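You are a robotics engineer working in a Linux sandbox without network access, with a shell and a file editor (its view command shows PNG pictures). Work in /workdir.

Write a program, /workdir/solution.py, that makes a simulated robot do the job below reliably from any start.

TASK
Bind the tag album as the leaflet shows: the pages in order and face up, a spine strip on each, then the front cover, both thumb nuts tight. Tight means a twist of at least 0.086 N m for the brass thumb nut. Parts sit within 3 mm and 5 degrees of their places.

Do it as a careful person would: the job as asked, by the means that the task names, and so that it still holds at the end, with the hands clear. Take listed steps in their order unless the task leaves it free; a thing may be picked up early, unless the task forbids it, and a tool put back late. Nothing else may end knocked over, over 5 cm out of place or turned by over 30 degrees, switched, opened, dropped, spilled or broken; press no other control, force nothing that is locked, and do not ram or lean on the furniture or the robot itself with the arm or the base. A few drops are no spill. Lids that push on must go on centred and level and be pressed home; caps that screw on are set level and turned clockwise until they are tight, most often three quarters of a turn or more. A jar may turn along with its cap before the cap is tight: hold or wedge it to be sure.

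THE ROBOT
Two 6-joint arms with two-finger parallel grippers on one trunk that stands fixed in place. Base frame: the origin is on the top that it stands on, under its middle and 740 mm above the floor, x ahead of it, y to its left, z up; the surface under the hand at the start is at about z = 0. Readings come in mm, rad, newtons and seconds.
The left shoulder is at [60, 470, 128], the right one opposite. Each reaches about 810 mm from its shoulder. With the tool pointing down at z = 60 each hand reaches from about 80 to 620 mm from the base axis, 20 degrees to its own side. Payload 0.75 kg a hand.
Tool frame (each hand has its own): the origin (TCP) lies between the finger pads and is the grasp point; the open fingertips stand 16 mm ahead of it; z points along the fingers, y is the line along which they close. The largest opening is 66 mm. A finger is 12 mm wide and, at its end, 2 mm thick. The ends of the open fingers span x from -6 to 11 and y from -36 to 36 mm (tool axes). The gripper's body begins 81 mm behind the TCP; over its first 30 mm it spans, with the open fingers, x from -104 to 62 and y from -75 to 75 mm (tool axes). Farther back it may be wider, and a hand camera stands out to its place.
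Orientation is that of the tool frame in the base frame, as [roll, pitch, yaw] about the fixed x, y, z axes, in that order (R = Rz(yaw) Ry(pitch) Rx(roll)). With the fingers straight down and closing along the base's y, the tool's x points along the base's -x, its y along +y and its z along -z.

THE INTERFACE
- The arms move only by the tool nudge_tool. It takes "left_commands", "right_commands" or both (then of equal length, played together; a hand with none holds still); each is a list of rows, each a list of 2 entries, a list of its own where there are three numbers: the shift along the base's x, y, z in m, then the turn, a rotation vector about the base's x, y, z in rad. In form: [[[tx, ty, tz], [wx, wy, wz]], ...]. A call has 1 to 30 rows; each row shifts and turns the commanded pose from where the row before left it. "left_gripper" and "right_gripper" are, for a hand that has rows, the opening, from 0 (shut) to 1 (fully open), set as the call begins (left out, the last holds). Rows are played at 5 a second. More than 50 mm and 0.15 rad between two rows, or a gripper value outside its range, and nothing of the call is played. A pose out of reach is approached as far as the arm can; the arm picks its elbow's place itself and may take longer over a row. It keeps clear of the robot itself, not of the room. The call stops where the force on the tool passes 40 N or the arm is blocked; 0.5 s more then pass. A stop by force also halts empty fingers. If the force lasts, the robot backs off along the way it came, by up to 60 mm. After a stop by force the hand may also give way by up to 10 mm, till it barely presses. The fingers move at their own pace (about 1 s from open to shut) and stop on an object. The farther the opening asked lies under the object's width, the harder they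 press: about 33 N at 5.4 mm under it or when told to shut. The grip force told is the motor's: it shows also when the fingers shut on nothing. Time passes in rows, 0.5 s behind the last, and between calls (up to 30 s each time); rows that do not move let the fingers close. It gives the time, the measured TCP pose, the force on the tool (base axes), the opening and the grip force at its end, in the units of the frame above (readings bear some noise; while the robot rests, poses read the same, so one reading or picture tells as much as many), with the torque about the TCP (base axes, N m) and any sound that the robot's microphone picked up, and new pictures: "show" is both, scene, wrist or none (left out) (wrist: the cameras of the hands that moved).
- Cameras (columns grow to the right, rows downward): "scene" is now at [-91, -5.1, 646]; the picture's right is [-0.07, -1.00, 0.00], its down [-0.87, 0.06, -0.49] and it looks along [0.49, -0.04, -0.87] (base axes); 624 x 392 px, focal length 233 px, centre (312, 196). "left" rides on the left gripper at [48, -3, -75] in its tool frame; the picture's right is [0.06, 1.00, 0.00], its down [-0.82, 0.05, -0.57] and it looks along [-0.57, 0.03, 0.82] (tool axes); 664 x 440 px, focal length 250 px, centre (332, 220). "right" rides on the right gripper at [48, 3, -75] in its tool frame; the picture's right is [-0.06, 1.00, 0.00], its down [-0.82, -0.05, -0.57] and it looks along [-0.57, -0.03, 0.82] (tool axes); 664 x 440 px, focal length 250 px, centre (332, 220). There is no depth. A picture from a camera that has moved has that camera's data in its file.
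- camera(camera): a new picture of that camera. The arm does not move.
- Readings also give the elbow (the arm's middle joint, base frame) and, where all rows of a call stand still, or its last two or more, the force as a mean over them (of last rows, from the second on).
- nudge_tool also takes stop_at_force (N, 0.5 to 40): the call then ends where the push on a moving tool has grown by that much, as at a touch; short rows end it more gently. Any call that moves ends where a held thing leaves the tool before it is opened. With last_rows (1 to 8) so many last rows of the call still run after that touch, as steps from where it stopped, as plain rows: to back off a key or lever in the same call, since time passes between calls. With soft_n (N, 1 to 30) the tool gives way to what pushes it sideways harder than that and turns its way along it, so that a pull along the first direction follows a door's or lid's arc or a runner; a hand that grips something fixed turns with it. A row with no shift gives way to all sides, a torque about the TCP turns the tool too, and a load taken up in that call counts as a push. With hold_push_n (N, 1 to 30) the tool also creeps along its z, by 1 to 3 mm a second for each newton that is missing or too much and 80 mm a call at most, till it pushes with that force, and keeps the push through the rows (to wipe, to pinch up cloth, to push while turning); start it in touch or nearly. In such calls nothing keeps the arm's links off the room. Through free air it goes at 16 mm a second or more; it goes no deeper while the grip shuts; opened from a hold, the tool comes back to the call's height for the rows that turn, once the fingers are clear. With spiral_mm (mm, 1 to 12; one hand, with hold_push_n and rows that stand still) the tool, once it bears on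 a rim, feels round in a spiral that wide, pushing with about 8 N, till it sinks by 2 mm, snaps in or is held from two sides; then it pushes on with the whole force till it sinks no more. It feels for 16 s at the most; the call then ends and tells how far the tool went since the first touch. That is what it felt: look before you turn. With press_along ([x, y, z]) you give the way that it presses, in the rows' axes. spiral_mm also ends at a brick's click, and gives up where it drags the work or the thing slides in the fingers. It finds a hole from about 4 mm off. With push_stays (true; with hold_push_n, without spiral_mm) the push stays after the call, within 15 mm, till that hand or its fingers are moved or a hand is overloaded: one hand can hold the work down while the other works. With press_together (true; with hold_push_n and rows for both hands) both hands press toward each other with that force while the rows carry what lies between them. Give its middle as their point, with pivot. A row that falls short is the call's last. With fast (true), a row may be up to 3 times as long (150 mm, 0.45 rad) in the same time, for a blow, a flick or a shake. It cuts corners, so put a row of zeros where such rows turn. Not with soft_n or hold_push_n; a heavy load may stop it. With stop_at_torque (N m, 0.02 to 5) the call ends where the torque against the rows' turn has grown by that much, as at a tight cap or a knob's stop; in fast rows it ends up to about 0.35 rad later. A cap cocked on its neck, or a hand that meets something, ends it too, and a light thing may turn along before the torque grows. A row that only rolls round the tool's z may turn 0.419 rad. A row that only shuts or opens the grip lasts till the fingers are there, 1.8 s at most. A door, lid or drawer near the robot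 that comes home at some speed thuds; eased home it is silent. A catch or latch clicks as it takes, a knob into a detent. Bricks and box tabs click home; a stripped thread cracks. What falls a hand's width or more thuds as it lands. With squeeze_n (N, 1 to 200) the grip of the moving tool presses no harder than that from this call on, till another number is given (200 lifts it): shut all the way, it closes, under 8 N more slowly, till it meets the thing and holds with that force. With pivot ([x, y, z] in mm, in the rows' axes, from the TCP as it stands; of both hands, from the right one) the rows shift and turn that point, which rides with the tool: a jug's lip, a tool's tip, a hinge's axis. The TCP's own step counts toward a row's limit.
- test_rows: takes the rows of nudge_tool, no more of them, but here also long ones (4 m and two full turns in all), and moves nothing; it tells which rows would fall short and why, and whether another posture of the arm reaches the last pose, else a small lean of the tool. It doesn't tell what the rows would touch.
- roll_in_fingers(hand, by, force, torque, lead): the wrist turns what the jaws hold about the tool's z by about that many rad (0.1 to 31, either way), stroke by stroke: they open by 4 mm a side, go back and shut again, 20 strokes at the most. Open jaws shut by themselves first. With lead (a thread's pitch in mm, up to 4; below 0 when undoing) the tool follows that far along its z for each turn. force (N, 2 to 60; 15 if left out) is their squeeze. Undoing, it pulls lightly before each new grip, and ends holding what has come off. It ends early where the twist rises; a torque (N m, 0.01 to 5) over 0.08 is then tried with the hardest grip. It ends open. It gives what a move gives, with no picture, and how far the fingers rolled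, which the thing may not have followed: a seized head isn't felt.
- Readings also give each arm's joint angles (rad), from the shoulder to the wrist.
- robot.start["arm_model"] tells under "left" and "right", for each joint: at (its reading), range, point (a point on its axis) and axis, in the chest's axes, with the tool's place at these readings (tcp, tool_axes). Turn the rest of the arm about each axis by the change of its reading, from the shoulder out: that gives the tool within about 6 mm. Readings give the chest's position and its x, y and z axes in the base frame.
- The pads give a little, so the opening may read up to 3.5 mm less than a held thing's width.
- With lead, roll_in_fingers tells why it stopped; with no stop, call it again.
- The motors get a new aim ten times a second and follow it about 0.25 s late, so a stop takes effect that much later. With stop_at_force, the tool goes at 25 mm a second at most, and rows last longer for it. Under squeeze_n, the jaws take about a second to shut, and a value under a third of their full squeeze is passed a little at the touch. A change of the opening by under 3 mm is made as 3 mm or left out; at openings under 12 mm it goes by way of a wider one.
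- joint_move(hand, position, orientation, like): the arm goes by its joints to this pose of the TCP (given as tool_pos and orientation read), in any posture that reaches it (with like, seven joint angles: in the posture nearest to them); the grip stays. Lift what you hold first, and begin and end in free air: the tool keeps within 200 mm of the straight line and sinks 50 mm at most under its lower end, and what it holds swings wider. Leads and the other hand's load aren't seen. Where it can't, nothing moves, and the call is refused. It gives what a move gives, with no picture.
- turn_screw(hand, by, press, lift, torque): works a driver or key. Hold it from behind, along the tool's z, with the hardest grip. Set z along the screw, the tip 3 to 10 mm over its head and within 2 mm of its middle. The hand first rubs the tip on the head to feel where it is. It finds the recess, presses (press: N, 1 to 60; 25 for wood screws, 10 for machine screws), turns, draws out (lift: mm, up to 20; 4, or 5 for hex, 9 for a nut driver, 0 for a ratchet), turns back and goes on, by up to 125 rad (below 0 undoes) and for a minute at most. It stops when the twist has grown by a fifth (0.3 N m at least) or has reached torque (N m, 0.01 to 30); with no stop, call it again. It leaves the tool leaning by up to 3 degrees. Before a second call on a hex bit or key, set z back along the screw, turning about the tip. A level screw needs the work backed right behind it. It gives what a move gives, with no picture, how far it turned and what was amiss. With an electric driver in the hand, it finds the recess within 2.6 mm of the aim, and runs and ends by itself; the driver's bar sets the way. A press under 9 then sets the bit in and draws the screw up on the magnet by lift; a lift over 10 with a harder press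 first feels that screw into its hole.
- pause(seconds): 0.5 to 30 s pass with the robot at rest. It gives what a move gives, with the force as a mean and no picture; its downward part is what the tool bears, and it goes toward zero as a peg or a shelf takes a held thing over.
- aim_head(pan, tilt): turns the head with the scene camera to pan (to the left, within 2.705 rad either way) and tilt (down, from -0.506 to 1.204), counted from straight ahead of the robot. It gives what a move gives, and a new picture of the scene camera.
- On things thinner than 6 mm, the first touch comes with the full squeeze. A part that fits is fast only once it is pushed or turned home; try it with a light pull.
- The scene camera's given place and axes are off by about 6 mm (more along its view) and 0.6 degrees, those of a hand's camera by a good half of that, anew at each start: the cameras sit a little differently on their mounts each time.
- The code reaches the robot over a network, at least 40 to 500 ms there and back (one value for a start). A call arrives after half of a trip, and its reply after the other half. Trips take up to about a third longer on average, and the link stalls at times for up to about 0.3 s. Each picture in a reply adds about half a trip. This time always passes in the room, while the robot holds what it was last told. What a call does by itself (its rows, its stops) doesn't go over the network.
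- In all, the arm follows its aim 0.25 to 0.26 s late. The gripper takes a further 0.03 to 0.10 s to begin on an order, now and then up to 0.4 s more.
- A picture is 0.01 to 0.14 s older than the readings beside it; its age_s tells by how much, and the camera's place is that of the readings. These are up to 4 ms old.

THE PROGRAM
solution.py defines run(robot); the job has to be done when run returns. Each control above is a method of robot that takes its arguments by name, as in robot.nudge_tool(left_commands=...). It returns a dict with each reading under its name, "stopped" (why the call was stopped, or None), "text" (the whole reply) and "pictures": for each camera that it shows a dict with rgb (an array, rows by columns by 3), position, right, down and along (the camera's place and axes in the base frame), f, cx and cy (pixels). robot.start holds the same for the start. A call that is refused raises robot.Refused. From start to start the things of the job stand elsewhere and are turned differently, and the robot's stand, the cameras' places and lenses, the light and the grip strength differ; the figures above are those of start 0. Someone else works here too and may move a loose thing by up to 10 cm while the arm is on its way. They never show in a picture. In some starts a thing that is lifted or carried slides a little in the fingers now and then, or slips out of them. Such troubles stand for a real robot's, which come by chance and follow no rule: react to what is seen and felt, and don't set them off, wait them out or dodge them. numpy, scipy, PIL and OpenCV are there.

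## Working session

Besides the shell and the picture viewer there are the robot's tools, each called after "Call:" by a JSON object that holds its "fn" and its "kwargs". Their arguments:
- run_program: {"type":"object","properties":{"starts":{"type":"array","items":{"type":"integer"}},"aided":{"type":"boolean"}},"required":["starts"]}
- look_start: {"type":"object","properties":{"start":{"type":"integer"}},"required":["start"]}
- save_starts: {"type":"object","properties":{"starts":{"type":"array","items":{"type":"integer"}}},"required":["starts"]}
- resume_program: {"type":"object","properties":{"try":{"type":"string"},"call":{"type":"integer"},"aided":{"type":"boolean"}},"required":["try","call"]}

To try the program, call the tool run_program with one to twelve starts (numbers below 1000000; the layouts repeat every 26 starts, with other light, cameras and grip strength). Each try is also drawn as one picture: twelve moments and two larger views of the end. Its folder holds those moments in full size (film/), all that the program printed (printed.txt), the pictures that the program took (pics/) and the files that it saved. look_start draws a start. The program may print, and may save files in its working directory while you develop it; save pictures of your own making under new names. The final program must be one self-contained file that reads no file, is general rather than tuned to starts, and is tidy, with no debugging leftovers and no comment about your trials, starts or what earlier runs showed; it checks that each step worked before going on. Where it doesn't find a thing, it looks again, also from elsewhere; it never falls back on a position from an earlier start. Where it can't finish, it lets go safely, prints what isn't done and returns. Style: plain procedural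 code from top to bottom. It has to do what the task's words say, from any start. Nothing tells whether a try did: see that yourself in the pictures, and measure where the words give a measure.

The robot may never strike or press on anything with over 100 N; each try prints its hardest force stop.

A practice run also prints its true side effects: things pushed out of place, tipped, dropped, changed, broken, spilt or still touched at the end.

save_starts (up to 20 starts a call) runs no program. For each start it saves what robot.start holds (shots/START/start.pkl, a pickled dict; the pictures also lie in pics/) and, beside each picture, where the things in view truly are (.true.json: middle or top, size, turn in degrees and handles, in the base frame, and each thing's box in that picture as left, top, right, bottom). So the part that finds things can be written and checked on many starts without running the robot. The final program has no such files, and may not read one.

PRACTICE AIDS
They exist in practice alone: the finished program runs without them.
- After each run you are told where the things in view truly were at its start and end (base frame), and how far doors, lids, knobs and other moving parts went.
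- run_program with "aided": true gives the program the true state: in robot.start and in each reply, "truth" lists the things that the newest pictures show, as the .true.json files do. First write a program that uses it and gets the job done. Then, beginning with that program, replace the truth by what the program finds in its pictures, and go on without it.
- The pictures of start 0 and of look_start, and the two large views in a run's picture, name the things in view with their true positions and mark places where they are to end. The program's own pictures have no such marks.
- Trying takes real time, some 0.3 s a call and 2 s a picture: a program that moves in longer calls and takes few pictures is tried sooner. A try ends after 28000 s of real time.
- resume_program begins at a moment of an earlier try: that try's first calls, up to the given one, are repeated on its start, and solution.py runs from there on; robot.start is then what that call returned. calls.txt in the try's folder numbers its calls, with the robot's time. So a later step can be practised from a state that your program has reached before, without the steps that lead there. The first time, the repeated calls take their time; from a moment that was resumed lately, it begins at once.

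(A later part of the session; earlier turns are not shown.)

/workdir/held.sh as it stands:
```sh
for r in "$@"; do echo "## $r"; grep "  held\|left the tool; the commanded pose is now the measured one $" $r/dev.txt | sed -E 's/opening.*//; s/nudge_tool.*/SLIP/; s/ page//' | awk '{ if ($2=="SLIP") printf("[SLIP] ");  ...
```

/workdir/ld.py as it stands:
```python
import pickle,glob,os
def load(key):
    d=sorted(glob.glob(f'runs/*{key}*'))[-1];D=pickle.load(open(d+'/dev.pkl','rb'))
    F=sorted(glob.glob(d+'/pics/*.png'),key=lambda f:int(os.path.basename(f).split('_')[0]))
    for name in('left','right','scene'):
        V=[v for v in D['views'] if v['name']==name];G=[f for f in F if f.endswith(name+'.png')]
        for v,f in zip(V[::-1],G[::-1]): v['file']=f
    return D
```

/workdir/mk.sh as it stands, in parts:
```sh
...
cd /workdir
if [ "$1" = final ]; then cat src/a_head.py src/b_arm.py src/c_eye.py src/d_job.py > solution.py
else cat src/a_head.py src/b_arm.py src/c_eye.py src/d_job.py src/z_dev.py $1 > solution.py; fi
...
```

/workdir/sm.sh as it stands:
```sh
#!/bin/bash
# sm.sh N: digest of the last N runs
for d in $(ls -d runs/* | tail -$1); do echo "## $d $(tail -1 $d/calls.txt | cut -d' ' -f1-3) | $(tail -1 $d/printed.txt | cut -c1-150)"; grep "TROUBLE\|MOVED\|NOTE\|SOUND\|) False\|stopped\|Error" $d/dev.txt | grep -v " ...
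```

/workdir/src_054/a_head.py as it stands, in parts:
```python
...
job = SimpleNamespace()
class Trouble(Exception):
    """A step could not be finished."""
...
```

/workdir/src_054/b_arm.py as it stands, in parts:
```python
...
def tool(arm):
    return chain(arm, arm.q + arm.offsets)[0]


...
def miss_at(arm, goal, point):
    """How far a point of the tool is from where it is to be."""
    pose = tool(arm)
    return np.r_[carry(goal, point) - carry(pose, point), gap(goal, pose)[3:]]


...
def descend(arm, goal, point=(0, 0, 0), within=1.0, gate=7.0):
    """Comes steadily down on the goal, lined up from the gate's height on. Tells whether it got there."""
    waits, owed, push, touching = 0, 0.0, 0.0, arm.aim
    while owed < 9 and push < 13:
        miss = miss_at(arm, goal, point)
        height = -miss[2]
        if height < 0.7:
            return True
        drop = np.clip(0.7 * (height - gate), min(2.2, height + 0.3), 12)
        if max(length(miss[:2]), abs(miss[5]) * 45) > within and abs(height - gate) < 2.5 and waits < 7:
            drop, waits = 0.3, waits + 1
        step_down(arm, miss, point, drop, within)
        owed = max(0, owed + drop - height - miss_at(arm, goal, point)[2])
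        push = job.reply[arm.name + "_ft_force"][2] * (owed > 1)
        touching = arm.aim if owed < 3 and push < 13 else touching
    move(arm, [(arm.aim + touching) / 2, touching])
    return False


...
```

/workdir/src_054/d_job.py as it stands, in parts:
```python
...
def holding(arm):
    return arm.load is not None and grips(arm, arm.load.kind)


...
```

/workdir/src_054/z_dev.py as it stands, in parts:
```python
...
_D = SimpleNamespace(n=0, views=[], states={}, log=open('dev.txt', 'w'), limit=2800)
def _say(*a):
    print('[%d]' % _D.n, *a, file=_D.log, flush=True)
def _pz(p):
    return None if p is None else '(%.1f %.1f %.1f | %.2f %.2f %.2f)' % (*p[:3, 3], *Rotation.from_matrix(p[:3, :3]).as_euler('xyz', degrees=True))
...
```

Call:
{"fn": "run_program", "kwargs": {"starts": [24,25,110,113,116,109]}}

```text
start 24: the program ran to its end; ended at 1988 s after 1079 calls; force stops 0; side effects: none; picture: runs/055_start24/film.png
truly, at the start (base frame, mm): album back with two posts middle [341.0, -30.0, 23.0], turned 178.0 degrees; black spine strip middle [271.0, -400.0, 16.0], turned -93.0 degrees; teal tag page middle [383.0, 139.0, 17.0], turned -94.0 degrees; black spine strip middle [313.0, -402.0, 16.0], turned -93.0 degrees; cream tag page middle [308.0, 305.0, 17.0], turned -94.0 degrees; black spine strip middle [354.0, -405.0, 16.0], turned -93.0 degrees; red tag page middle [394.0, 299.0, 17.0], turned -94.0 degrees; black spine strip middle [396.0, -407.0, 16.0], turned -93.0 degrees; blue tag page middle [297.0, 145.0, 17.0], turned -94.0 degrees; album front cover middle [385.0, -246.0, 16.0], turned -93.0 degrees; brass thumb nut middle [295.0, -209.0, 13.0], turned -93.0 degrees; brass thumb nut middle [292.0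, -273.0, 13.0], turned -93.0 degrees; album parts board middle [338.0, -324.0, 7.0], turned -93.0 degrees; tag page board middle [346.0, 222.0, 7.0], turned -94.0 degrees; tag album leaflet middle [616.0, -88.0, 133.0], turned -87.0 degrees; napkin middle [300.0, -603.0, 20.0], its own corners [[291.0, -515.0, 1.0], [278.0, -585.0, 6.0], [290.0, -707.0, 1.0], [381.0, -543.0, 1.0]], 24% lying open
truly, at the end (base frame, mm): album back with two posts middle [158.0, -7.0, 23.0], turned -88.0 degrees; teal tag page middle [158.0, -8.0, 12.0], turned -88.0 degrees; cream tag page middle [158.0, -7.0, 18.0], turned -88.0 degrees; red tag page middle [158.0, -8.0, 24.0], turned -88.0 degrees; blue tag page middle [158.0, -7.0, 30.0], turned -88.0 degrees; album front cover middle [158.0, -7.0, 35.0], turned -88.0 degrees; brass thumb nut middle [176.0, -48.0, 43.0], turned 138.0 degrees; brass thumb nut middle [174.0, 35.0, 43.0], turned 123.0 degrees; rumpled yellow t-shirt middle [290.0, 524.0, 28.0], its own corners (two of the hem, then the upper outer ends) [[227.0, 542.0, 2.0], [256.0, 455.0, 2.0], [286.0, 428.0, 1.0], [246.0, 606.0, 1.0]], the middle of its top edge [389.0, 503.0, 2.0], 20% lying open; napkin middle [300.0, -603.0, 20.0], its own corners [[291.0, -515.0, 1.0], [278.0, -585.0, 6.0], [290.0, -707.0, 1.0], [381.0, -543.0, 1.0]], 24% lying open; album parts board middle [338.0, -323.0, 7.0], turned -93.0 degrees; tag page board middle [346.0, 222.0, 7.0], turned -94.0 degrees; red ribbon reel middle [625.0, -500.0, 12.0], turned -90.0 degrees; pad of kraft card middle [645.0, 520.0, 9.0], turned -83.0 degrees
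trying again: the nut is not between the fingers
trying again: the post is not where it was
trying again: the post is not where it was
The album is bound and both nuts are tight.

start 25: the program ran to its end; ended at 2068 s after 975 calls; force stops 0; side effects: none; picture: runs/055_start25/film.png
truly, at the start (base frame, mm): album back with two posts middle [282.0, 66.0, 23.0], turned 158.0 degrees; black spine strip middle [265.0, -254.0, 16.0], turned -91.0 degrees; teal tag page middle [389.0, 287.0, 17.0], turned -90.0 degrees; black spine strip middle [307.0, -255.0, 16.0], turned -91.0 degrees; cream tag page middle [301.0, 446.0, 17.0], turned -90.0 degrees; black spine strip middle [349.0, -255.0, 16.0], turned -91.0 degrees; red tag page middle [387.0, 447.0, 17.0], turned -90.0 degrees; black spine strip middle [391.0, -256.0, 16.0], turned -91.0 degrees; blue tag page middle [303.0, 286.0, 17.0], turned -90.0 degrees; album front cover middle [373.0, -95.0, 16.0], turned -91.0 degrees; brass thumb nut middle [282.0, -63.0, 13.0], turned -91.0 degrees; brass thumb nut middle [267.0, -116.0, 13.0], turned 35.0 degrees; album parts board middle [329.0, -175.0, 7.0], turned -91.0 degrees; tag album leaflet middle [606.0, 87.0, 133.0], turned -80.0 degrees; tag page board middle [345.0, 367.0, 7.0], turned -90.0 degrees; napkin middle [300.0, -453.0, 20.0], its own corners [[291.0, -365.0, 1.0], [278.0, -435.0, 6.0], [290.0, -557.0, 1.0], [381.0, -393.0, 1.0]], 24% lying open
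truly, at the end (base frame, mm): album back with two posts middle [139.0, 10.0, 23.0], turned -90.0 degrees; teal tag page middle [139.0, 10.0, 12.0], turned -90.0 degrees; cream tag page middle [139.0, 11.0, 18.0], turned -90.0 degrees; red tag page middle [139.0, 11.0, 24.0], turned -90.0 degrees; blue tag page middle [139.0, 11.0, 30.0], turned -90.0 degrees; album front cover middle [139.0, 11.0, 35.0], turned -90.0 degrees; brass thumb nut middle [156.0, -32.0, 43.0], turned 127.0 degrees; brass thumb nut middle [156.0, 52.0, 43.0], turned -110.0 degrees; napkin middle [300.0, -453.0, 20.0], its own corners [[291.0, -365.0, 1.0], [278.0, -435.0, 6.0], [290.0, -557.0, 1.0], [381.0, -393.0, 1.0]], 24% lying open; tag page board middle [345.0, 367.0, 7.0], turned -90.0 degrees; rumpled yellow t-shirt middle [290.0, 674.0, 28.0], its own corners (two of the hem, then the upper outer ends) [[227.0, 692.0, 2.0], [255.0, 605.0, 2.0], [286.0, 578.0, 1.0], [246.0, 756.0, 1.0]], the middle of its top edge [389.0, 653.0, 2.0], 20% lying open; album parts board middle [329.0, -175.0, 7.0], turned -90.0 degrees; red ribbon reel middle [625.0, -350.0, 12.0], turned -90.0 degrees; cone of jute string middle [695.0, -510.0, 61.0], turned 90.0 degrees; pad of kraft card middle [645.0, 670.0, 9.0], turned -83.0 degrees
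The album is bound and both nuts are tight.

start 110: the program ran to its end; ended at 1875 s after 945 calls; force stops 0; side effects: none; picture: runs/055_start110/film.png
truly, at the start (base frame, mm): album back with two posts middle [338.0, -20.0, 23.0], turned 16.0 degrees; black spine strip middle [282.0, -400.0, 16.0], turned -90.0 degrees; teal tag page middle [385.0, 167.0, 17.0], turned -90.0 degrees; black spine strip middle [324.0, -400.0, 16.0], turned -90.0 degrees; cream tag page middle [299.0, 327.0, 17.0], turned -90.0 degrees; black spine strip middle [366.0, -400.0, 16.0], turned -90.0 degrees; red tag page middle [385.0, 327.0, 17.0], turned -90.0 degrees; black spine strip middle [408.0, -400.0, 16.0], turned -90.0 degrees; blue tag page middle [299.0, 167.0, 17.0], turned -90.0 degrees; album front cover middle [388.0, -240.0, 16.0], turned -90.0 degrees; brass thumb nut middle [297.0, -208.0, 13.0], turned -90.0 degrees; brass thumb nut middle [297.0, -272.0, 13.0], turned -90.0 degrees; tag album leaflet middle [581.0, -40.0, 133.0], turned -99.0 degrees; tag page board middle [342.0, 247.0, 7.0], turned -90.0 degrees; album parts board middle [345.0, -320.0, 7.0], turned -90.0 degrees
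truly, at the end (base frame, mm): album back with two posts middle [165.0, 3.0, 23.0], turned -92.0 degrees; teal tag page middle [165.0, 3.0, 12.0], turned -92.0 degrees; cream tag page middle [165.0, 2.0, 18.0], turned -92.0 degrees; red tag page middle [165.0, 3.0, 24.0], turned -92.0 degrees; blue tag page middle [165.0, 4.0, 30.0], turned -92.0 degrees; album front cover middle [165.0, 3.0, 35.0], turned -92.0 degrees; brass thumb nut middle [181.0, -39.0, 43.0], turned -110.0 degrees; brass thumb nut middle [183.0, 45.0, 43.0], turned 116.0 degrees; rumpled yellow t-shirt middle [290.0, 524.0, 28.0], its own corners (two of the hem, then the upper outer ends) [[227.0, 542.0, 2.0], [256.0, 455.0, 2.0], [286.0, 428.0, 1.0], [246.0, 606.0, 1.0]], the middle of its top edge [389.0, 503.0, 2.0], 20% lying open; napkin middle [300.0, -603.0, 20.0], its own corners [[291.0, -515.0, 1.0], [278.0, -585.0, 6.0], [290.0, -707.0, 1.0], [381.0, -543.0, 1.0]], 24% lying open; album parts board middle [345.0, -320.0, 7.0], turned -90.0 degrees; tag page board middle [342.0, 247.0, 7.0], turned -90.0 degrees; red ribbon reel middle [625.0, -500.0, 12.0], turned -90.0 degrees; pad of kraft card middle [645.0, 520.0, 9.0], turned -83.0 degrees
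The album is bound and both nuts are tight.

start 113: the program ran to its end; ended at 2002 s after 1077 calls; force stops 0; side effects: none; picture: runs/055_start113/film.png
truly, at the start (base frame, mm): album back with two posts middle [326.0, 147.0, 23.0], turned 12.0 degrees; black spine strip middle [272.0, -255.0, 16.0], turned -89.0 degrees; teal tag page middle [379.0, 294.0, 17.0], turned -94.0 degrees; black spine strip middle [314.0, -254.0, 16.0], turned -89.0 degrees; cream tag page middle [305.0, 460.0, 17.0], turned -94.0 degrees; black spine strip middle [356.0, -253.0, 16.0], turned -89.0 degrees; red tag page middle [391.0, 453.0, 17.0], turned -94.0 degrees; black spine strip middle [398.0, -252.0, 16.0], turned -89.0 degrees; blue tag page middle [293.0, 300.0, 17.0], turned -94.0 degrees; album front cover middle [374.0, -92.0, 16.0], turned -89.0 degrees; brass thumb nut middle [282.0, -62.0, 13.0], turned -89.0 degrees; brass thumb nut middle [297.0, -131.0, 13.0], turned -53.0 degrees; album parts board middle [333.0, -173.0, 7.0], turned -89.0 degrees; tag page board middle [342.0, 377.0, 7.0], turned -94.0 degrees; tag album leaflet middle [585.0, -3.0, 133.0], turned -88.0 degrees; napkin middle [300.0, -453.0, 20.0], its own corners [[291.0, -365.0, 1.0], [278.0, -435.0, 6.0], [290.0, -557.0, 1.0], [381.0, -393.0, 1.0]], 24% lying open
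truly, at the end (base frame, mm): album back with two posts middle [163.0, 1.0, 23.0], turned -92.0 degrees; teal tag page middle [163.0, 0.0, 12.0], turned -91.0 degrees; cream tag page middle [163.0, 1.0, 18.0], turned -91.0 degrees; red tag page middle [163.0, 1.0, 24.0], turned -91.0 degrees; blue tag page middle [163.0, 1.0, 30.0], turned -91.0 degrees; album front cover middle [163.0, 1.0, 35.0], turned -92.0 degrees; brass thumb nut middle [179.0, -41.0, 43.0], turned 158.0 degrees; brass thumb nut middle [181.0, 43.0, 43.0], turned -98.0 degrees; napkin middle [300.0, -453.0, 20.0], its own corners [[291.0, -365.0, 1.0], [278.0, -435.0, 6.0], [290.0, -557.0, 1.0], [381.0, -393.0, 1.0]], 24% lying open; tag page board middle [341.0, 377.0, 7.0], turned -94.0 degrees; rumpled yellow t-shirt middle [290.0, 674.0, 28.0], its own corners (two of the hem, then the upper outer ends) [[227.0, 692.0, 2.0], [255.0, 605.0, 2.0], [286.0, 578.0, 1.0], [246.0, 756.0, 1.0]], the middle of its top edge [389.0, 653.0, 2.0], 20% lying open; album parts board middle [333.0, -173.0, 7.0], turned -89.0 degrees; red ribbon reel middle [625.0, -350.0, 12.0], turned -90.0 degrees; cone of jute string middle [695.0, -510.0, 61.0], turned 90.0 degrees; pad of kraft card middle [645.0, 670.0, 9.0], turned -83.0 degrees
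trying again: the nut is not between the fingers
The album is bound and both nuts are tight.

start 116: the program ran to its end; ended at 2102 s after 970 calls; force stops 0; side effects: none; picture: runs/055_start116/film.png
truly, at the start (base frame, mm): album back with two posts middle [352.0, -21.0, 23.0], turned -135.0 degrees; black spine strip middle [275.0, -401.0, 16.0], turned -88.0 degrees; teal tag page middle [388.0, 140.0, 17.0], turned -90.0 degrees; black spine strip middle [317.0, -399.0, 16.0], turned -88.0 degrees; cream tag page middle [302.0, 300.0, 17.0], turned -90.0 degrees; black spine strip middle [359.0, -398.0, 16.0], turned -88.0 degrees; red tag page middle [388.0, 300.0, 17.0], turned -90.0 degrees; black spine strip middle [401.0, -396.0, 16.0], turned -88.0 degrees; blue tag page middle [302.0, 140.0, 17.0], turned -90.0 degrees; album front cover middle [375.0, -237.0, 16.0], turned -88.0 degrees; brass thumb nut middle [283.0, -209.0, 13.0], turned -88.0 degrees; brass thumb nut middle [285.0, -273.0, 13.0], turned -88.0 degrees; tag page board middle [345.0, 220.0, 7.0], turned -90.0 degrees; album parts board middle [335.0, -319.0, 7.0], turned -88.0 degrees; tag album leaflet middle [613.0, -49.0, 133.0], turned -106.0 degrees
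truly, at the end (base frame, mm): album back with two posts middle [157.0, -7.0, 23.0], turned -92.0 degrees; teal tag page middle [158.0, -7.0, 12.0], turned -92.0 degrees; cream tag page middle [158.0, -7.0, 18.0], turned -92.0 degrees; red tag page middle [158.0, -6.0, 24.0], turned -92.0 degrees; blue tag page middle [158.0, -6.0, 30.0], turned -92.0 degrees; album front cover middle [158.0, -7.0, 35.0], turned -92.0 degrees; brass thumb nut middle [173.0, -49.0, 43.0], turned 160.0 degrees; brass thumb nut middle [176.0, 35.0, 43.0], turned 108.0 degrees; rumpled yellow t-shirt middle [290.0, 524.0, 28.0], its own corners (two of the hem, then the upper outer ends) [[227.0, 542.0, 2.0], [256.0, 455.0, 2.0], [286.0, 428.0, 1.0], [246.0, 606.0, 1.0]], the middle of its top edge [389.0, 503.0, 2.0], 20% lying open; napkin middle [300.0, -603.0, 20.0], its own corners [[291.0, -515.0, 1.0], [278.0, -585.0, 6.0], [290.0, -707.0, 1.0], [381.0, -543.0, 1.0]], 24% lying open; album parts board middle [335.0, -319.0, 7.0], turned -88.0 degrees; tag page board middle [345.0, 220.0, 7.0], turned -90.0 degrees; red ribbon reel middle [625.0, -500.0, 12.0], turned -90.0 degrees; pad of kraft card middle [645.0, 520.0, 9.0], turned -83.0 degrees
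trying again: the left arm was stopped: stopped in row 6 (left hand): the held thing left the tool; the commanded pose is now the measured one
trying again: the right arm was stopped: stopped in row 7 (right hand): the held thing left the tool; the commanded pose is now the measured one
The album is bound and both nuts are tight.

start 109: the program ran to its end; ended at 1825 s after 979 calls; force stops 0; side effects: none; picture: runs/055_start109/film.png
truly, at the start (base frame, mm): album back with two posts middle [313.0, -32.0, 23.0], turned -95.0 degrees; black spine strip middle [271.0, -410.0, 16.0], turned -94.0 degrees; teal tag page middle [388.0, 140.0, 17.0], turned -90.0 degrees; black spine strip middle [313.0, -413.0, 16.0], turned -94.0 degrees; cream tag page middle [302.0, 300.0, 17.0], turned -90.0 degrees; black spine strip middle [355.0, -416.0, 16.0], turned -94.0 degrees; red tag page middle [388.0, 300.0, 17.0], turned -90.0 degrees; black spine strip middle [397.0, -419.0, 16.0], turned -94.0 degrees; blue tag page middle [302.0, 140.0, 17.0], turned -90.0 degrees; album front cover middle [388.0, -258.0, 16.0], turned -94.0 degrees; brass thumb nut middle [300.0, -220.0, 13.0], turned -94.0 degrees; brass thumb nut middle [277.0, -301.0, 13.0], turned -53.0 degrees; tag album leaflet middle [590.0, -14.0, 133.0], turned -94.0 degrees; tag page board middle [345.0, 220.0, 7.0], turned -90.0 degrees; album parts board middle [340.0, -335.0, 7.0], turned -94.0 degrees; napkin middle [300.0, -603.0, 20.0], its own corners [[291.0, -515.0, 1.0], [278.0, -585.0, 6.0], [290.0, -707.0, 1.0], [381.0, -543.0, 1.0]], 24% lying open
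truly, at the end (base frame, mm): album back with two posts middle [170.0, 1.0, 23.0], turned -89.0 degrees; teal tag page middle [169.0, 1.0, 12.0], turned -89.0 degrees; cream tag page middle [169.0, 0.0, 18.0], turned -89.0 degrees; red tag page middle [169.0, 2.0, 24.0], turned -89.0 degrees; blue tag page middle [170.0, 1.0, 30.0], turned -89.0 degrees; album front cover middle [170.0, 1.0, 35.0], turned -89.0 degrees; brass thumb nut middle [186.0, 43.0, 43.0], turned 111.0 degrees; brass thumb nut middle [187.0, -41.0, 43.0], turned 166.0 degrees; rumpled yellow t-shirt middle [290.0, 524.0, 28.0], its own corners (two of the hem, then the upper outer ends) [[227.0, 542.0, 2.0], [256.0, 455.0, 2.0], [286.0, 428.0, 1.0], [246.0, 606.0, 1.0]], the middle of its top edge [389.0, 503.0, 2.0], 20% lying open; napkin middle [300.0, -603.0, 20.0], its own corners [[291.0, -515.0, 1.0], [278.0, -585.0, 6.0], [290.0, -707.0, 1.0], [381.0, -543.0, 1.0]], 24% lying open; album parts board middle [340.0, -335.0, 7.0], turned -94.0 degrees; tag page board middle [345.0, 220.0, 7.0], turned -90.0 degrees; red ribbon reel middle [625.0, -500.0, 12.0], turned -90.0 degrees; pad of kraft card middle [645.0, 520.0, 9.0], turned -83.0 degrees
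The album is bound and both nuts are tight.
```

```bash
cd /workdir; ./sm.sh 6 14; bash held.sh runs/055*
```

```text
## runs/055_start109 979 1825.1 s | The album is bound and both nuts are tight.
## runs/055_start110 945 1875.3 s | The album is bound and both nuts are tight.
## runs/055_start113 1077 2002.1 s | The album is bound and both nuts are tight.
[558] pick TROUBLE the nut is not between the fingers
[558] set_nut TROUBLE the nut is not between the fingers
[566] CHECK (1,) False (156.6 -0.9 9.0 | 0.00 0.00 -90.40)
## runs/055_start116 970 2102.2 s | The album is bound and both nuts are tight.
[329] nudge_tool {} stopped in row 6 (left hand): the held thing left the tool; the commanded pose is now the measured one 
[329] go TROUBLE the left arm was stopped: stopped in row 6 (left hand): the held thing left the tool; the commanded pose is now the measured one
[329] pick TROUBLE the left arm was stopped: stopped in row 6 (left hand): the held thing left the tool; the commanded pose is now the measured one
[329] bind TROUBLE the left arm was stopped: stopped in row 6 (left hand): the held thing left the tool; the commanded pose is now the measured one
[336] CHECK ('blue page', 6) False (160.0 -9.8 9.0 | 0.00 0.00 -90.85)
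[428] nudge_tool {} stopped in row 7 (right hand): the held thing left the tool; the commanded pose is now the measured one 
[428] go TROUBLE the right arm was stopped: stopped in row 7 (right hand): the held thing left the tool; the commanded pose is now the measured one
[428] pick TROUBLE the right arm was stopped: stopped in row 7 (right hand): the held thing left the tool; the commanded pose is now the measured one
[428] bind TROUBLE the right arm was stopped: stopped in row 7 (right hand): the held thing left the tool; the commanded pose is now the measured one
[435] CHECK ('cover', 8) False (160.5 -9.6 9.0 | 0.00 0.00 -91.10)
## runs/055_start24 1079 1987.4 s | The album is bound and both nuts are tight.
[478] pick TROUBLE the nut is not between the fingers
[478] set_nut TROUBLE the nut is not between the fingers
[485] CHECK (1,) False (155.0 -9.2 9.0 | 0.00 0.00 -88.76)
[526] set_nut TROUBLE the post is not where it was
[841] set_nut TROUBLE the post is not where it was
## runs/055_start25 975 2068.3 s | The album is bound and both nuts are tight.
## runs/055_start109
| teal 7.8/0.70   7.8/2.44  | strip 10.5/-0.70   10.3/-0.50  | cream 9.2/0.03   9.2/0.11  | strip 11.4/-0.37   11.3/-0.14  | red 7.4/-0.03   7.6/-0.02  | strip 11.1/-1.13   11.1/-1.18  | blue 7.7/0.03   7.9/-0.04  | strip 10.3/-0.25   10.6/-0.88  | cover 8.7/-0.56   8.7/-0.92  | nut 4.9/-1.00   4.5/-0.43  
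## runs/055_start110
| teal 8.1/0.17   8.1/0.09  | strip 8.9/-0.59   8.6/-0.46  | cream 8.7/0.39   8.7/0.52  | strip 8.8/-0.49   8.7/-0.60  | red 8.7/0.31   8.7/0.28  | strip 10.8/-0.66   10.9/-0.61  | blue 9.8/0.18   9.9/0.18  | strip 10.4/-0.56   10.7/-0.50  | cover 6.8/-0.72   6.8/-0.76  | nut 4.6/-0.23   5.6/0.49   5.5/0.61  
## runs/055_start113
| teal 7.6/0.46   6.6/0.10  | strip 10.2/-0.21   10.2/-0.16  | cream 7.9/0.06   7.8/0.09  | strip 9.7/-0.83   9.4/-1.17  | red 9.2/0.09   9.2/0.26  | strip 10.3/-0.33   10.5/-0.55  | blue 7.6/0.15   7.7/0.07  | strip 9.8/-0.30   9.4/0.58  | cover 8.3/-0.82   8.3/-0.85  | nut 5.1/-0.89   3.8/0.33  
## runs/055_start116
| teal 7.7/0.37   7.7/0.36  | strip 9.5/-0.68   9.3/-0.64  | cream 9.4/0.11   9.4/0.18  | strip 9.9/-0.68   9.6/-0.39  | red 8.2/0.38   8.3/0.47  | strip 10.1/-0.98   9.9/-0.96  [SLIP] | blue 8.3/-0.12   8.4/-0.13  | strip 10.0/-0.54   10.4/-0.90  [SLIP] | cover 7.3/-0.57   7.6/-0.31  | nut 4.4/-1.51   4.8/-0.76  
## runs/055_start24
| teal 8.6/0.69   8.6/0.73  | strip 8.8/0.01   8.8/0.30  | cream 9.1/0.41   9.1/0.53  | strip 11.3/0.05   11.1/-0.09  | red 8.6/0.41   8.7/0.44  | strip 11.1/-0.38   11.0/-1.06  | blue 8.5/0.24   8.6/0.08  | strip 9.3/-0.18   10.4/-0.95  | cover 8.9/-0.64   9.0/-0.77  | nut 4.3/-0.19   4.4/0.58   4.0/-0.29   3.7/0.06   3.5/0.28   3.4/-3.74  
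## runs/055_start25
| teal 8.1/0.37   8.2/0.41  | strip 9.6/-0.48   9.3/-0.38  | cream 8.1/0.01   7.9/0.93  | strip 10.4/-0.18   10.2/-0.03  | red 7.2/0.30   7.2/0.35  | strip 8.6/-0.43   8.5/-0.26  | blue 8.3/0.55   8.4/0.43  | strip 8.8/-0.38   8.3/-0.07  | cover 13.0/0.18   13.1/0.58  | nut 4.6/-0.49   5.0/1.40   5.1/2.98   5.1/6.21  
```

```bash
cd /workdir; awk -F'[][]' '($2>=455 && $2<=560)' runs/055_start24/dev.txt | grep -v "  fit" | cut -c1-170; echo ...; awk -F'[][]' '($2>=770 && $2<=856)' runs/055_start24/dev.txt | grep -v "  fit" | cut -c1-170; echo; awk -F'[][]' '($2>=535 && $2<=590)' runs/055_start113/dev.txt | grep -v "  fit" | cut -c1-170
```

```text
[457]   descend False z 44.7 [-0.87  3.21 -8.71] [ 0.53 -0.03 -0.09] F [-0.8, -4.1, 0.7]
[460]   posts [1.63 1.87] [-0.77  0.11  0.  ] -0.03
[460] CHECK ('cover', 8) True (154.8 -8.8 9.0 | 0.00 0.00 -88.76)
[460] == set_nut [1]
[462] survey nut [(299, -207), (296, -270), (296, 414), (245, 456), (218, 498), (389, 477)]
[464]   nut [(293.0 -211.1 18.2 | -0.46 -0.21 -107.38) 0.97]
[464]   nut [(293.0 -211.3 19.0 | 0.00 -0.15 -107.51) 0.93]
[477]   descend True z 24.0 [-0.17  0.09  0.21] [-0.07 -0.08 -0.13] F [0.3, 1.0, 1.4]
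[478]    opening 0.0
[478] pick TROUBLE the nut is not between the fingers
[478] set_nut TROUBLE the nut is not between the fingers
[481] == regain_album []
[485] CHECK (1,) False (155.0 -9.2 9.0 | 0.00 0.00 -88.76)
[485] == set_nut [1]
[487]   nut [(322.9 -182.6 19.0 | -0.22 0.24 -105.78) 1.00]
[487]   nut [(322.9 -182.5 19.0 | -0.07 0.11 -105.81) 1.00]
[489]   nut [(323.0 -182.3 18.3 | 0.07 0.46 -105.69) 0.95]
[489]   nut [(323.0 -182.5 19.0 | 0.09 -0.04 -105.68) 0.92]
[501]   descend True z 24.0 [0.13 0.67 0.7 ] [0.33 0.02 0.06] F [-2.9, -4.5, 0.7]
[502]    opening 23.5
[508]   descend True z 72.3 [1.08 1.25 0.9 ] [-0.06  0.23 -0.22] F [1.1, 0.5, 1.8]
[509]   nut [(171.2 -27.1 66.8 | -0.28 0.24 -88.76) 0.87]
[509]   held nut (2.2 -0.0 4.3 | 179.60 -0.19 0.23) opening 23.5 grip 15.5
[509]   posts [0.   1.87] [-0.52 -0.53  0.  ] -0.00
[520]   descend False z 58.6 [-0.14 -0.65 -1.91] [-0.42 -0.49  0.27] F [0.4, 0.8, 10.0]
[525]   descend True z 70.5 [ 0.45 -1.51 -0.37] [-0.15 -0.17  0.41] F [0.1, -0.7, -0.2]
[526]   nut [(171.3 -23.8 66.3 | -0.53 -0.54 -89.32) 0.89]
[526]   held nut (2.0 0.0 4.4 | 179.70 0.58 0.16) opening 23.5 grip 15.5
[526] set_nut TROUBLE the post is not where it was
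[536]   descend False z 58.6 [-1.7   1.27 -2.03] [ 0.02 -0.12  0.16] F [-1.3, 0.6, -1.4]
[539] == regain_album []
[543]   nut [(174.4 -51.2 54.3 | 0.01 0.06 -89.15) 0.88]
[543] CHECK (1,) True (156.0 -9.9 9.0 | 0.00 0.00 -87.59)
[543] == tighten [1]
[547]   go [-0.19 -3.77  7.83] [-1.35 -0.33 -0.42] [ 1.16 -0.02  2.61 -0.68 -0.45  0.48]
[548]   go [ 1.22 -3.29  3.35] [-0.64 -0.27  0.47] [ 1.17  0.15  2.58 -0.52 -0.58  0.3 ]
[549]   end aside 3.25
[550]   go [ 0.62 -0.24 -1.52] [ 0.39 -0.34 -0.27] [ 1.23  0.23  2.42 -0.48 -0.51  0.33]
[552] hold 53.4 [0.6, 2.4, -0.4] [-2.5  -1.08 -0.45]
[555]   nut [(173.9 -51.1 54.3 | 0.08 0.11 -89.13) 0.94]
...
[772]   descend True z 24.0 [-0.63 -0.37  0.43] [ 0.35  0.52 -0.44] F [-0.1, 0.7, 2.3]
[773]    opening 23.5
[779]   descend True z 72.6 [-0.38  0.02  1.79] [-0.01  0.32  1.02] F [0.7, 3.1, 1.9]
[780]   nut [(171.1 58.5 66.6 | -0.92 0.29 -88.43) 0.86]
[780]   held nut (2.3 -0.1 4.0 | 178.77 -0.29 0.28) opening 23.5 grip 15.0
[780]   posts [2.03 0.  ] [-0.18 -0.02  0.  ] -0.00
[796]   descend False z 58.3 [-0.52  0.2  -3.88] [ 0.08 -0.04 -0.45] F [-1.5, -4.7, 0.4]
[800]   descend True z 72.2 [0.84 0.21 0.2 ] [ 0.02 -0.09 -0.41] F [0.0, 3.5, 2.0]
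[801]   nut [(169.9 57.5 68.1 | -1.51 -0.08 -86.95) 0.89]
[801]   held nut (2.4 -0.1 3.7 | 178.58 0.06 0.23) opening 23.5 grip 16.0
[801]   posts [2.03 0.  ] [0.  0.6 0. ] -0.00
[815]   descend False z 58.2 [ 0.08  0.6  -3.32] [ 0.15 -0.2  -0.22] F [-1.7, -5.9, -1.1]
[819]   descend True z 71.5 [1.49 0.11 2.5 ] [-0.13 -0.44  0.39] F [1.3, 4.8, 0.7]
[820]   nut [(169.9 57.8 65.2 | -2.14 -0.14 -87.66) 0.87]
[820]   held nut (2.5 -0.1 3.5 | 178.30 0.28 0.14) opening 23.5 grip 15.5
[820]   posts [1.96 0.  ] [0.03 0.2  0.  ] -0.00
[835]   descend False z 57.6 [ 0.92  2.35 -2.8 ] [ 0.51 -0.4  -0.1 ] F [-1.3, -7.9, -1.3]
[840]   descend True z 70.4 [ 0.16 -1.38  0.79] [-0.18  0.25  0.1 ] F [0.2, 1.3, 2.2]
[841]   nut [(171.5 59.0 66.0 | -1.08 3.80 -87.43) 0.87]
[841]   held nut (3.0 0.0 3.4 | 178.61 -3.74 0.22) opening 23.5 grip 15.3
[841] set_nut TROUBLE the post is not where it was
[847]   descend False z 57.6 [  0.06   3.37 -19.33] [ 0.92 -0.54 -0.02] F [-0.2, 0.2, -5.2]
[851] == regain_album []
[855]   nut [(172.5 36.1 54.3 | 0.03 0.40 -87.66) 0.96]
[855] CHECK (0,) True (157.0 -7.9 9.0 | 0.00 0.00 -87.76)
[855] == tighten [0]

[537]   descend True z 51.7 [-0.32  0.28  0.23] [0.05 0.04 0.07] F [0.8, -1.1, 1.8]
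[538]   held cover (4.5 -0.0 8.3 | 179.89 -0.85 0.07) opening 53.0 grip 15.7
[539]   descend True z 49.0 [-0.17 -0.04  0.13] [0.08 0.02 0.06] F [-0.2, -1.3, 1.7]
[543]   posts [1.59 1.98] [-0.39 -0.2   0.  ] 0.33
[543] CHECK ('cover', 8) True (156.0 -1.7 9.0 | 0.00 0.00 -90.02)
[543] == set_nut [1]
[546] survey nut [(305, -123), (290, -54)]
[548]   nut [(291.2 -130.4 19.4 | 0.39 0.15 -97.20) 0.95]
[548]   nut [(291.1 -130.3 19.0 | 0.01 0.13 -97.14) 0.96]
[557]   descend True z 24.0 [-0.07 -0.11  0.35] [0.01 0.33 0.12] F [0.0, 0.5, 2.0]
[558]    opening 0.0
[558] pick TROUBLE the nut is not between the fingers
[558] set_nut TROUBLE the nut is not between the fingers
[561] == regain_album []
[566] CHECK (1,) False (156.6 -0.9 9.0 | 0.00 0.00 -90.40)
[566] == set_nut [1]
[568]   nut [(276.4 -61.8 19.9 | -0.57 1.01 -103.39) 0.97]
[568]   nut [(276.3 -61.1 19.0 | -0.30 0.53 -103.42) 0.97]
[570]   nut [(276.0 -61.7 18.3 | -0.66 0.44 -103.37) 0.95]
[570]   nut [(275.9 -61.9 19.0 | -0.11 -0.07 -103.51) 0.91]
[583]   descend True z 24.0 [ 0.28 -0.6  -0.35] [-0.01  0.3   0.03] F [0.0, 0.1, 1.3]
[584]    opening 23.7
[590]   descend True z 73.4 [ 0.4  -0.02 -0.46] [-0.24  0.2  -0.03] F [1.1, -0.3, 1.5]
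```

```bash
cd /workdir; grep "descend False" runs/055_start24/dev.txt | cut -c1-140; python3 - <<'E'
from ld import load
import numpy as np
np.set_printoptions(precision=2,suppress=True,linewidth=170)
D=load('055_start24')
for s in D['steps']:
    if 445<=s['n']<=457 or 510<=s['n']<=521 or 822<=s['n']<=847: print(s['n'],s['arm'],'drop %.1f z %.1f'%(s['drop'],s['z']),s['miss'][:3],(s['aim']-s['q'])*100,s['lean'])
E
python3 sh.py 055_start24 509,526,820,841 1 2
```

```text
[48]   descend False z 16.4 [ 2.37  4.97 -4.2 ] [ 1.66 -0.63  0.14] F [0.6, 1.0, -2.0]
[120]   descend False z 24.3 [-0.33  0.31 -3.27] [0.2  0.11 0.15] F [-0.4, -0.3, 2.4]
[173]   descend False z 26.0 [ 0.95  1.61 -5.8 ] [ 0.65 -0.43  0.03] F [-0.4, -1.5, 0.1]
[409]   descend False z 47.2 [-0.63 -1.37 -3.4 ] [-0.43 -0.12 -0.08] F [1.5, -0.8, 3.6]
[457]   descend False z 44.7 [-0.87  3.21 -8.71] [ 0.53 -0.03 -0.09] F [-0.8, -4.1, 0.7]
[520]   descend False z 58.6 [-0.14 -0.65 -1.91] [-0.42 -0.49  0.27] F [0.4, 0.8, 10.0]
[536]   descend False z 58.6 [-1.7   1.27 -2.03] [ 0.02 -0.12  0.16] F [-1.3, 0.6, -1.4]
[796]   descend False z 58.3 [-0.52  0.2  -3.88] [ 0.08 -0.04 -0.45] F [-1.5, -4.7, 0.4]
[815]   descend False z 58.2 [ 0.08  0.6  -3.32] [ 0.15 -0.2  -0.22] F [-1.7, -5.9, -1.1]
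[835]   descend False z 57.6 [ 0.92  2.35 -2.8 ] [ 0.51 -0.4  -0.1 ] F [-1.3, -7.9, -1.3]
[847]   descend False z 57.6 [  0.06   3.37 -19.33] [ 0.92 -0.54 -0.02] F [-0.2, 0.2, -5.2]
445 right drop 2.3 z 51.1 [-0.02  0.5  -3.22] [ 0.13  0.13 -0.25  0.21 -1.19  0.64] [-1.  1.  1. -1. -1.  1.]
446 right drop 2.2 z 50.6 [-0.37  0.03 -2.19] [ 0.06  0.34  0.    0.39 -1.47  0.72] [-1.  1.  1. -1. -1.  1.]
447 right drop 2.0 z 50.1 [-0.5  -0.32 -1.72] [-0.    0.77 -0.17  0.49 -1.16  0.62] [-1.  1.  1. -1. -1.  1.]
448 right drop 1.5 z 49.4 [-0.41 -0.56 -1.24] [ 0.01  0.94 -0.16  0.44 -0.96  0.65] [-1.  1.  1. -1. -1.  1.]
454 right drop 12.0 z 57.6 [  0.18   2.   -22.65] [ 0.34  0.42 -0.57  0.15 -0.7   0.81] [-1.  1.  1.  1. -1. -1.]
455 right drop 9.0 z 52.7 [ -2.17   0.08 -12.88] [ 1.45  1.13 -0.31  0.15 -1.54  0.8 ] [ 1.  1.  1.  1. -1. -1.]
456 right drop 5.6 z 52.7 [-1.96  0.72 -8.  ] [ 1.58  2.03  0.16  0.53 -2.44  0.67] [ 1.  1.  1.  1. -1. -1.]
511 right drop 6.3 z 71.7 [ -1.94  -2.   -19.05] [ 0.34  0.51 -0.44  0.9  -1.05  0.76] [-1.  1.  1.  1. -1. -1.]
512 right drop 2.2 z 69.5 [ -1.78  -0.21 -13.06] [ 0.43  0.43 -0.29  0.37 -1.54  0.75] [-1.  1.  1.  1. -1. -1.]
513 right drop 2.2 z 68.4 [  0.12   0.37 -10.87] [ 0.43  0.45  0.07  0.37 -2.04  0.75] [-1.  1.  1.  1. -1. -1.]
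514 right drop 2.2 z 66.8 [ 0.02 -0.02 -9.78] [ 0.41  0.41  0.35  0.37 -1.96  0.73] [-1.  1.  1.  1. -1. -1.]
515 right drop 0.3 z 64.5 [-0.19 -1.07 -8.18] [ 0.46  0.51 -0.53  0.4  -0.97  0.78] [-1.  1.  1.  1.  1. -1.]
516 right drop 2.2 z 63.3 [-0.08  0.38 -5.89] [ 0.42  0.6  -0.31  0.4  -1.38  0.75] [-1.  1.  1.  1. -1. -1.]
517 right drop 2.2 z 60.6 [ 0.03  0.18 -4.7 ] [ 0.44  0.31 -0.02  0.26 -1.68  0.82] [-1.  1.  1.  1. -1. -1.]
518 right drop 2.2 z 60.5 [ 0.17 -0.06 -2.02] [ 0.39  0.59  0.31  0.36 -2.25  0.73] [-1.  1.  1.  1. -1. -1.]
519 right drop 2.2 z 60.4 [ 0.15 -0.17 -1.92] [ 0.44  0.95  0.49  0.26 -2.47  0.81] [-1.  1.  1.  1. -1. -1.]
822 right drop 6.2 z 71.1 [  0.74   1.49 -18.9 ] [ 0.25 -0.45  1.66 -1.81 -1.56  2.24] [-1.  1.  1. -1. -1. -1.]
823 right drop 2.4 z 69.2 [ -1.1    1.18 -13.44] [ 0.27 -0.31  0.6  -2.26 -1.57  2.26] [-1.  1. -1.  1. -1. -1.]
824 right drop 0.3 z 67.8 [  1.42   0.18 -11.53] [ 0.32 -0.55  0.64 -2.68 -2.05  2.2 ] [-1.  1. -1. -1.  1. -1.]
825 right drop 0.3 z 66.6 [  0.38   1.22 -10.16] [ 0.43 -0.74  1.67 -2.38 -2.16  2.44] [-1.  1.  1. -1. -1. -1.]
826 right drop 0.3 z 66.4 [-0.87  1.02 -8.97] [ 0.37 -0.82  1.85 -1.76 -1.58  2.23] [-1.  1.  1.  1. -1. -1.]
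827 right drop 0.3 z 66.2 [-0.67 -1.23 -8.74] [ 0.44 -0.82  1.88 -1.85 -1.3   2.35] [-1.  1.  1.  1.  1. -1.]
828 right drop 0.3 z 63.7 [-0.63 -1.12 -8.54] [ 0.4  -1.17  1.75 -1.71 -1.94  2.29] [-1.  1.  1.  1.  1. -1.]
829 right drop 2.2 z 63.6 [ 0.11  1.53 -6.09] [ 0.37 -1.16  2.46 -1.95 -2.31  2.31] [-1.  1.  1.  1. -1. -1.]
830 right drop 2.2 z 63.4 [ 0.32 -0.71 -5.97] [ 0.36 -3.04  2.21 -2.41 -2.    2.28] [-1. -1.  1. -1. -1. -1.]
831 right drop 2.2 z 60.5 [-0.02 -0.61 -5.74] [ 0.36 -0.9   2.44 -2.36 -2.63  2.46] [-1.  1.  1. -1. -1. -1.]
832 right drop 2.2 z 60.4 [ 0.19  0.64 -2.88] [ 0.35 -0.74  2.87 -2.36 -3.42  2.45] [-1.  1.  1. -1. -1. -1.]
833 right drop 2.2 z 60.3 [ 0.19  0.54 -2.78] [ 0.27 -0.08  2.43 -2.21 -2.9   2.34] [-1.  1.  1. -1. -1. -1.]
834 right drop 2.2 z 60.3 [ 0.14 -0.18 -2.65] [ 0.32  0.47  2.19 -2.33 -2.54  2.42] [-1.  1.  1. -1. -1. -1.]
837 right drop 3.3 z 75.1 [-1.35  0.94 -7.69] [ 1.11 -1.48  2.59 -1.78 -2.24  2.66] [ 1.  1.  1. -1. -1.  1.]
838 right drop 2.2 z 72.4 [-0.65 -0.35 -4.71] [ 1.17 -4.14  2.9  -2.04 -2.42  2.75] [ 1. -1.  1. -1. -1.  1.]
839 right drop 2.2 z 71.4 [-0.45 -0.32 -2.01] [ 1.17 -4.2   3.41 -2.01 -2.84  2.75] [ 1. -1.  1. -1. -1.  1.]
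840 right drop 1.3 z 69.6 [-0.54 -0.4  -1.01] [ 1.05 -1.76  3.17 -2.13 -2.    2.45] [ 1.  1.  1. -1. -1.  1.]
843 right drop 12.0 z 71.9 [ -1.04  -1.38 -22.42] [ 0.43 -1.57  3.04 -2.07 -2.45  2.3 ] [-1.  1.  1.  1. -1. -1.]
844 right drop 10.0 z 65.5 [ -0.61  -0.39 -14.24] [ 0.47 -0.85  2.97 -2.35 -2.09  2.42] [-1.  1.  1.  1. -1. -1.]
845 right drop 5.5 z 60.3 [-0.39 -1.03 -7.84] [ 0.42 -0.58  2.59 -2.23 -1.77  2.34] [-1.  1.  1.  1. -1. -1.]
846 right drop 2.2 z 60.3 [-0.18 -0.18 -2.66] [ 0.44 -0.55  2.29 -2.27 -2.66  2.36] [-1.  1. -1.  1. -1. -1.]
```

View /workdir/pics/m.png

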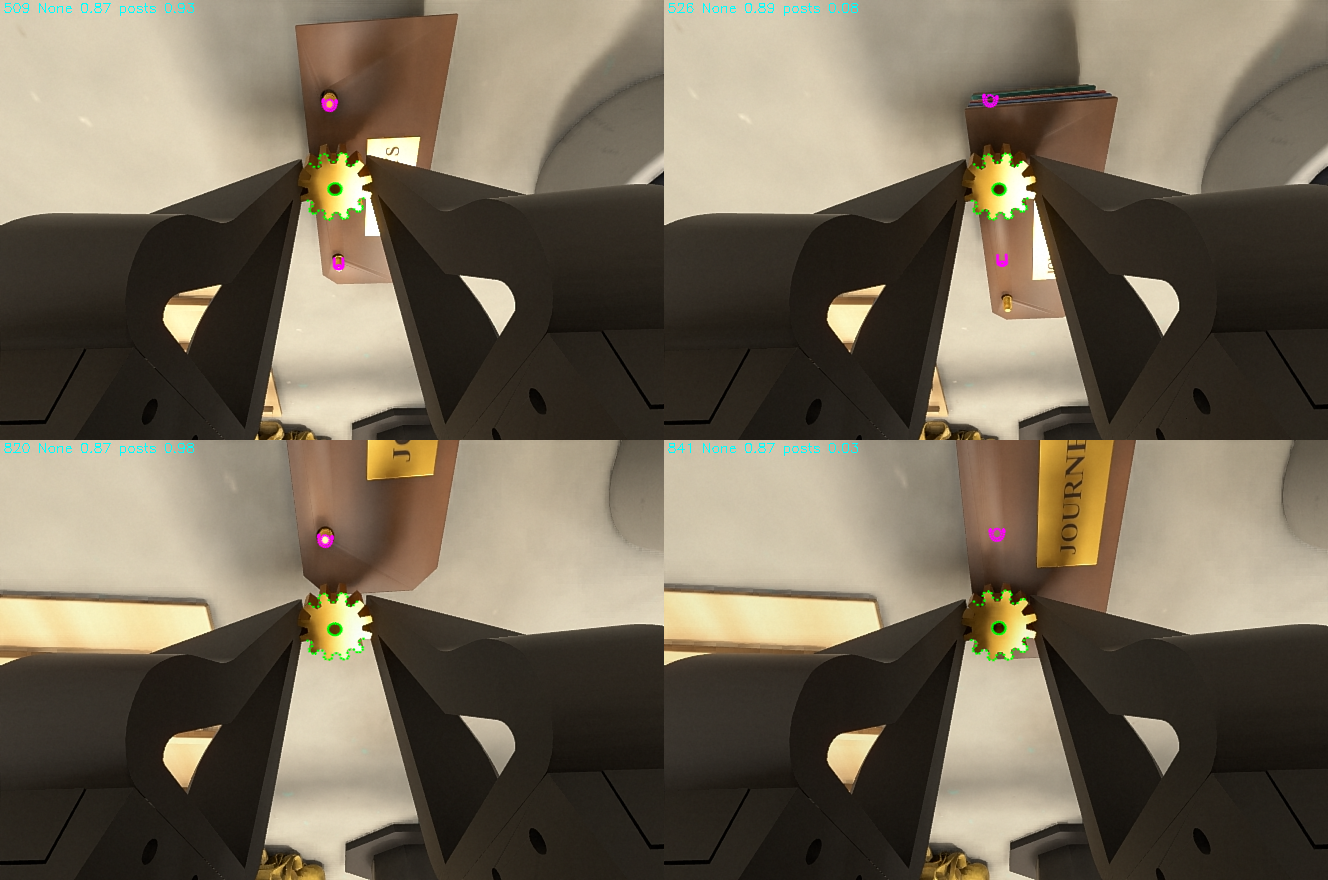

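```bash
cd /workdir; python3 - <<'E'
p='src/b_arm.py'
s=open(p).read()
old='''        owed = max(0, owed + drop - height - miss_at(arm, goal, point)[2])
        push = job.reply[arm.name + "_ft_force"][2] * (owed > 1)
        touching = arm.aim if owed < 3 and push < 13 else touching
'''
new='''        sunk = height + miss_at(arm, goal, point)[2]
        owed = max(0, owed + drop - sunk)
        push = job.reply[arm.name + "_ft_force"][2] * (owed > 1)
        touching = arm.aim if (owed < 3 or sunk > 2) and push < 13 else touching
'''
assert old in s
open(p,'w').write(s.replace(old,new))
E
cat > src/stress.py <<'E'
import random as _rd
_S = SimpleNamespace(count={}, rows=None, key=None)
_play0 = play
_D.limit = 3600
def play(arm, aims, **o):
    key = (job.bound, len(job.screwed), job.album is None)
    n = _S.count.get(key, 0)
    if arm.load is not None and n < 1 and holding(arm) and (len(aims) > 1 and not o or 'show' in o):
        if _S.key != (key, n): _S.key, _S.rows = (key, n), _rd.randint(13, 36)
        _S.rows -= len(aims)
        if _S.rows < 0 or 'show' in o:
            _S.count[key] = n + 1
            cut = max(1, len(aims) + _S.rows)
            _play0(arm, aims[:cut])
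            _play0(arm, (aims[cut:] + aims[-1:] * 4)[:4], squeeze_n=200, **{arm.name + '_gripper': min(1, (arm.opening + 5) / 66)})
            _play0(arm, [arm.aim] * 2, show='both', **{arm.name + '_gripper': 0.0})
            _say('DROP', arm.load.kind, _pz(tool(arm)), [(t['centre'], t.get('yaw'), t.get('tilt')) for t in job.reply.get('truth', []) if arm.load.kind.split()[0] in t['name'] and 'board' not in t['name']])
            raise Trouble('dropped')
    return _play0(arm, aims, **o)
def tighten(post): pass
def nut_is_tight(post): return True
E
./mk.sh src/stress.py
```

```text
(no output)
```

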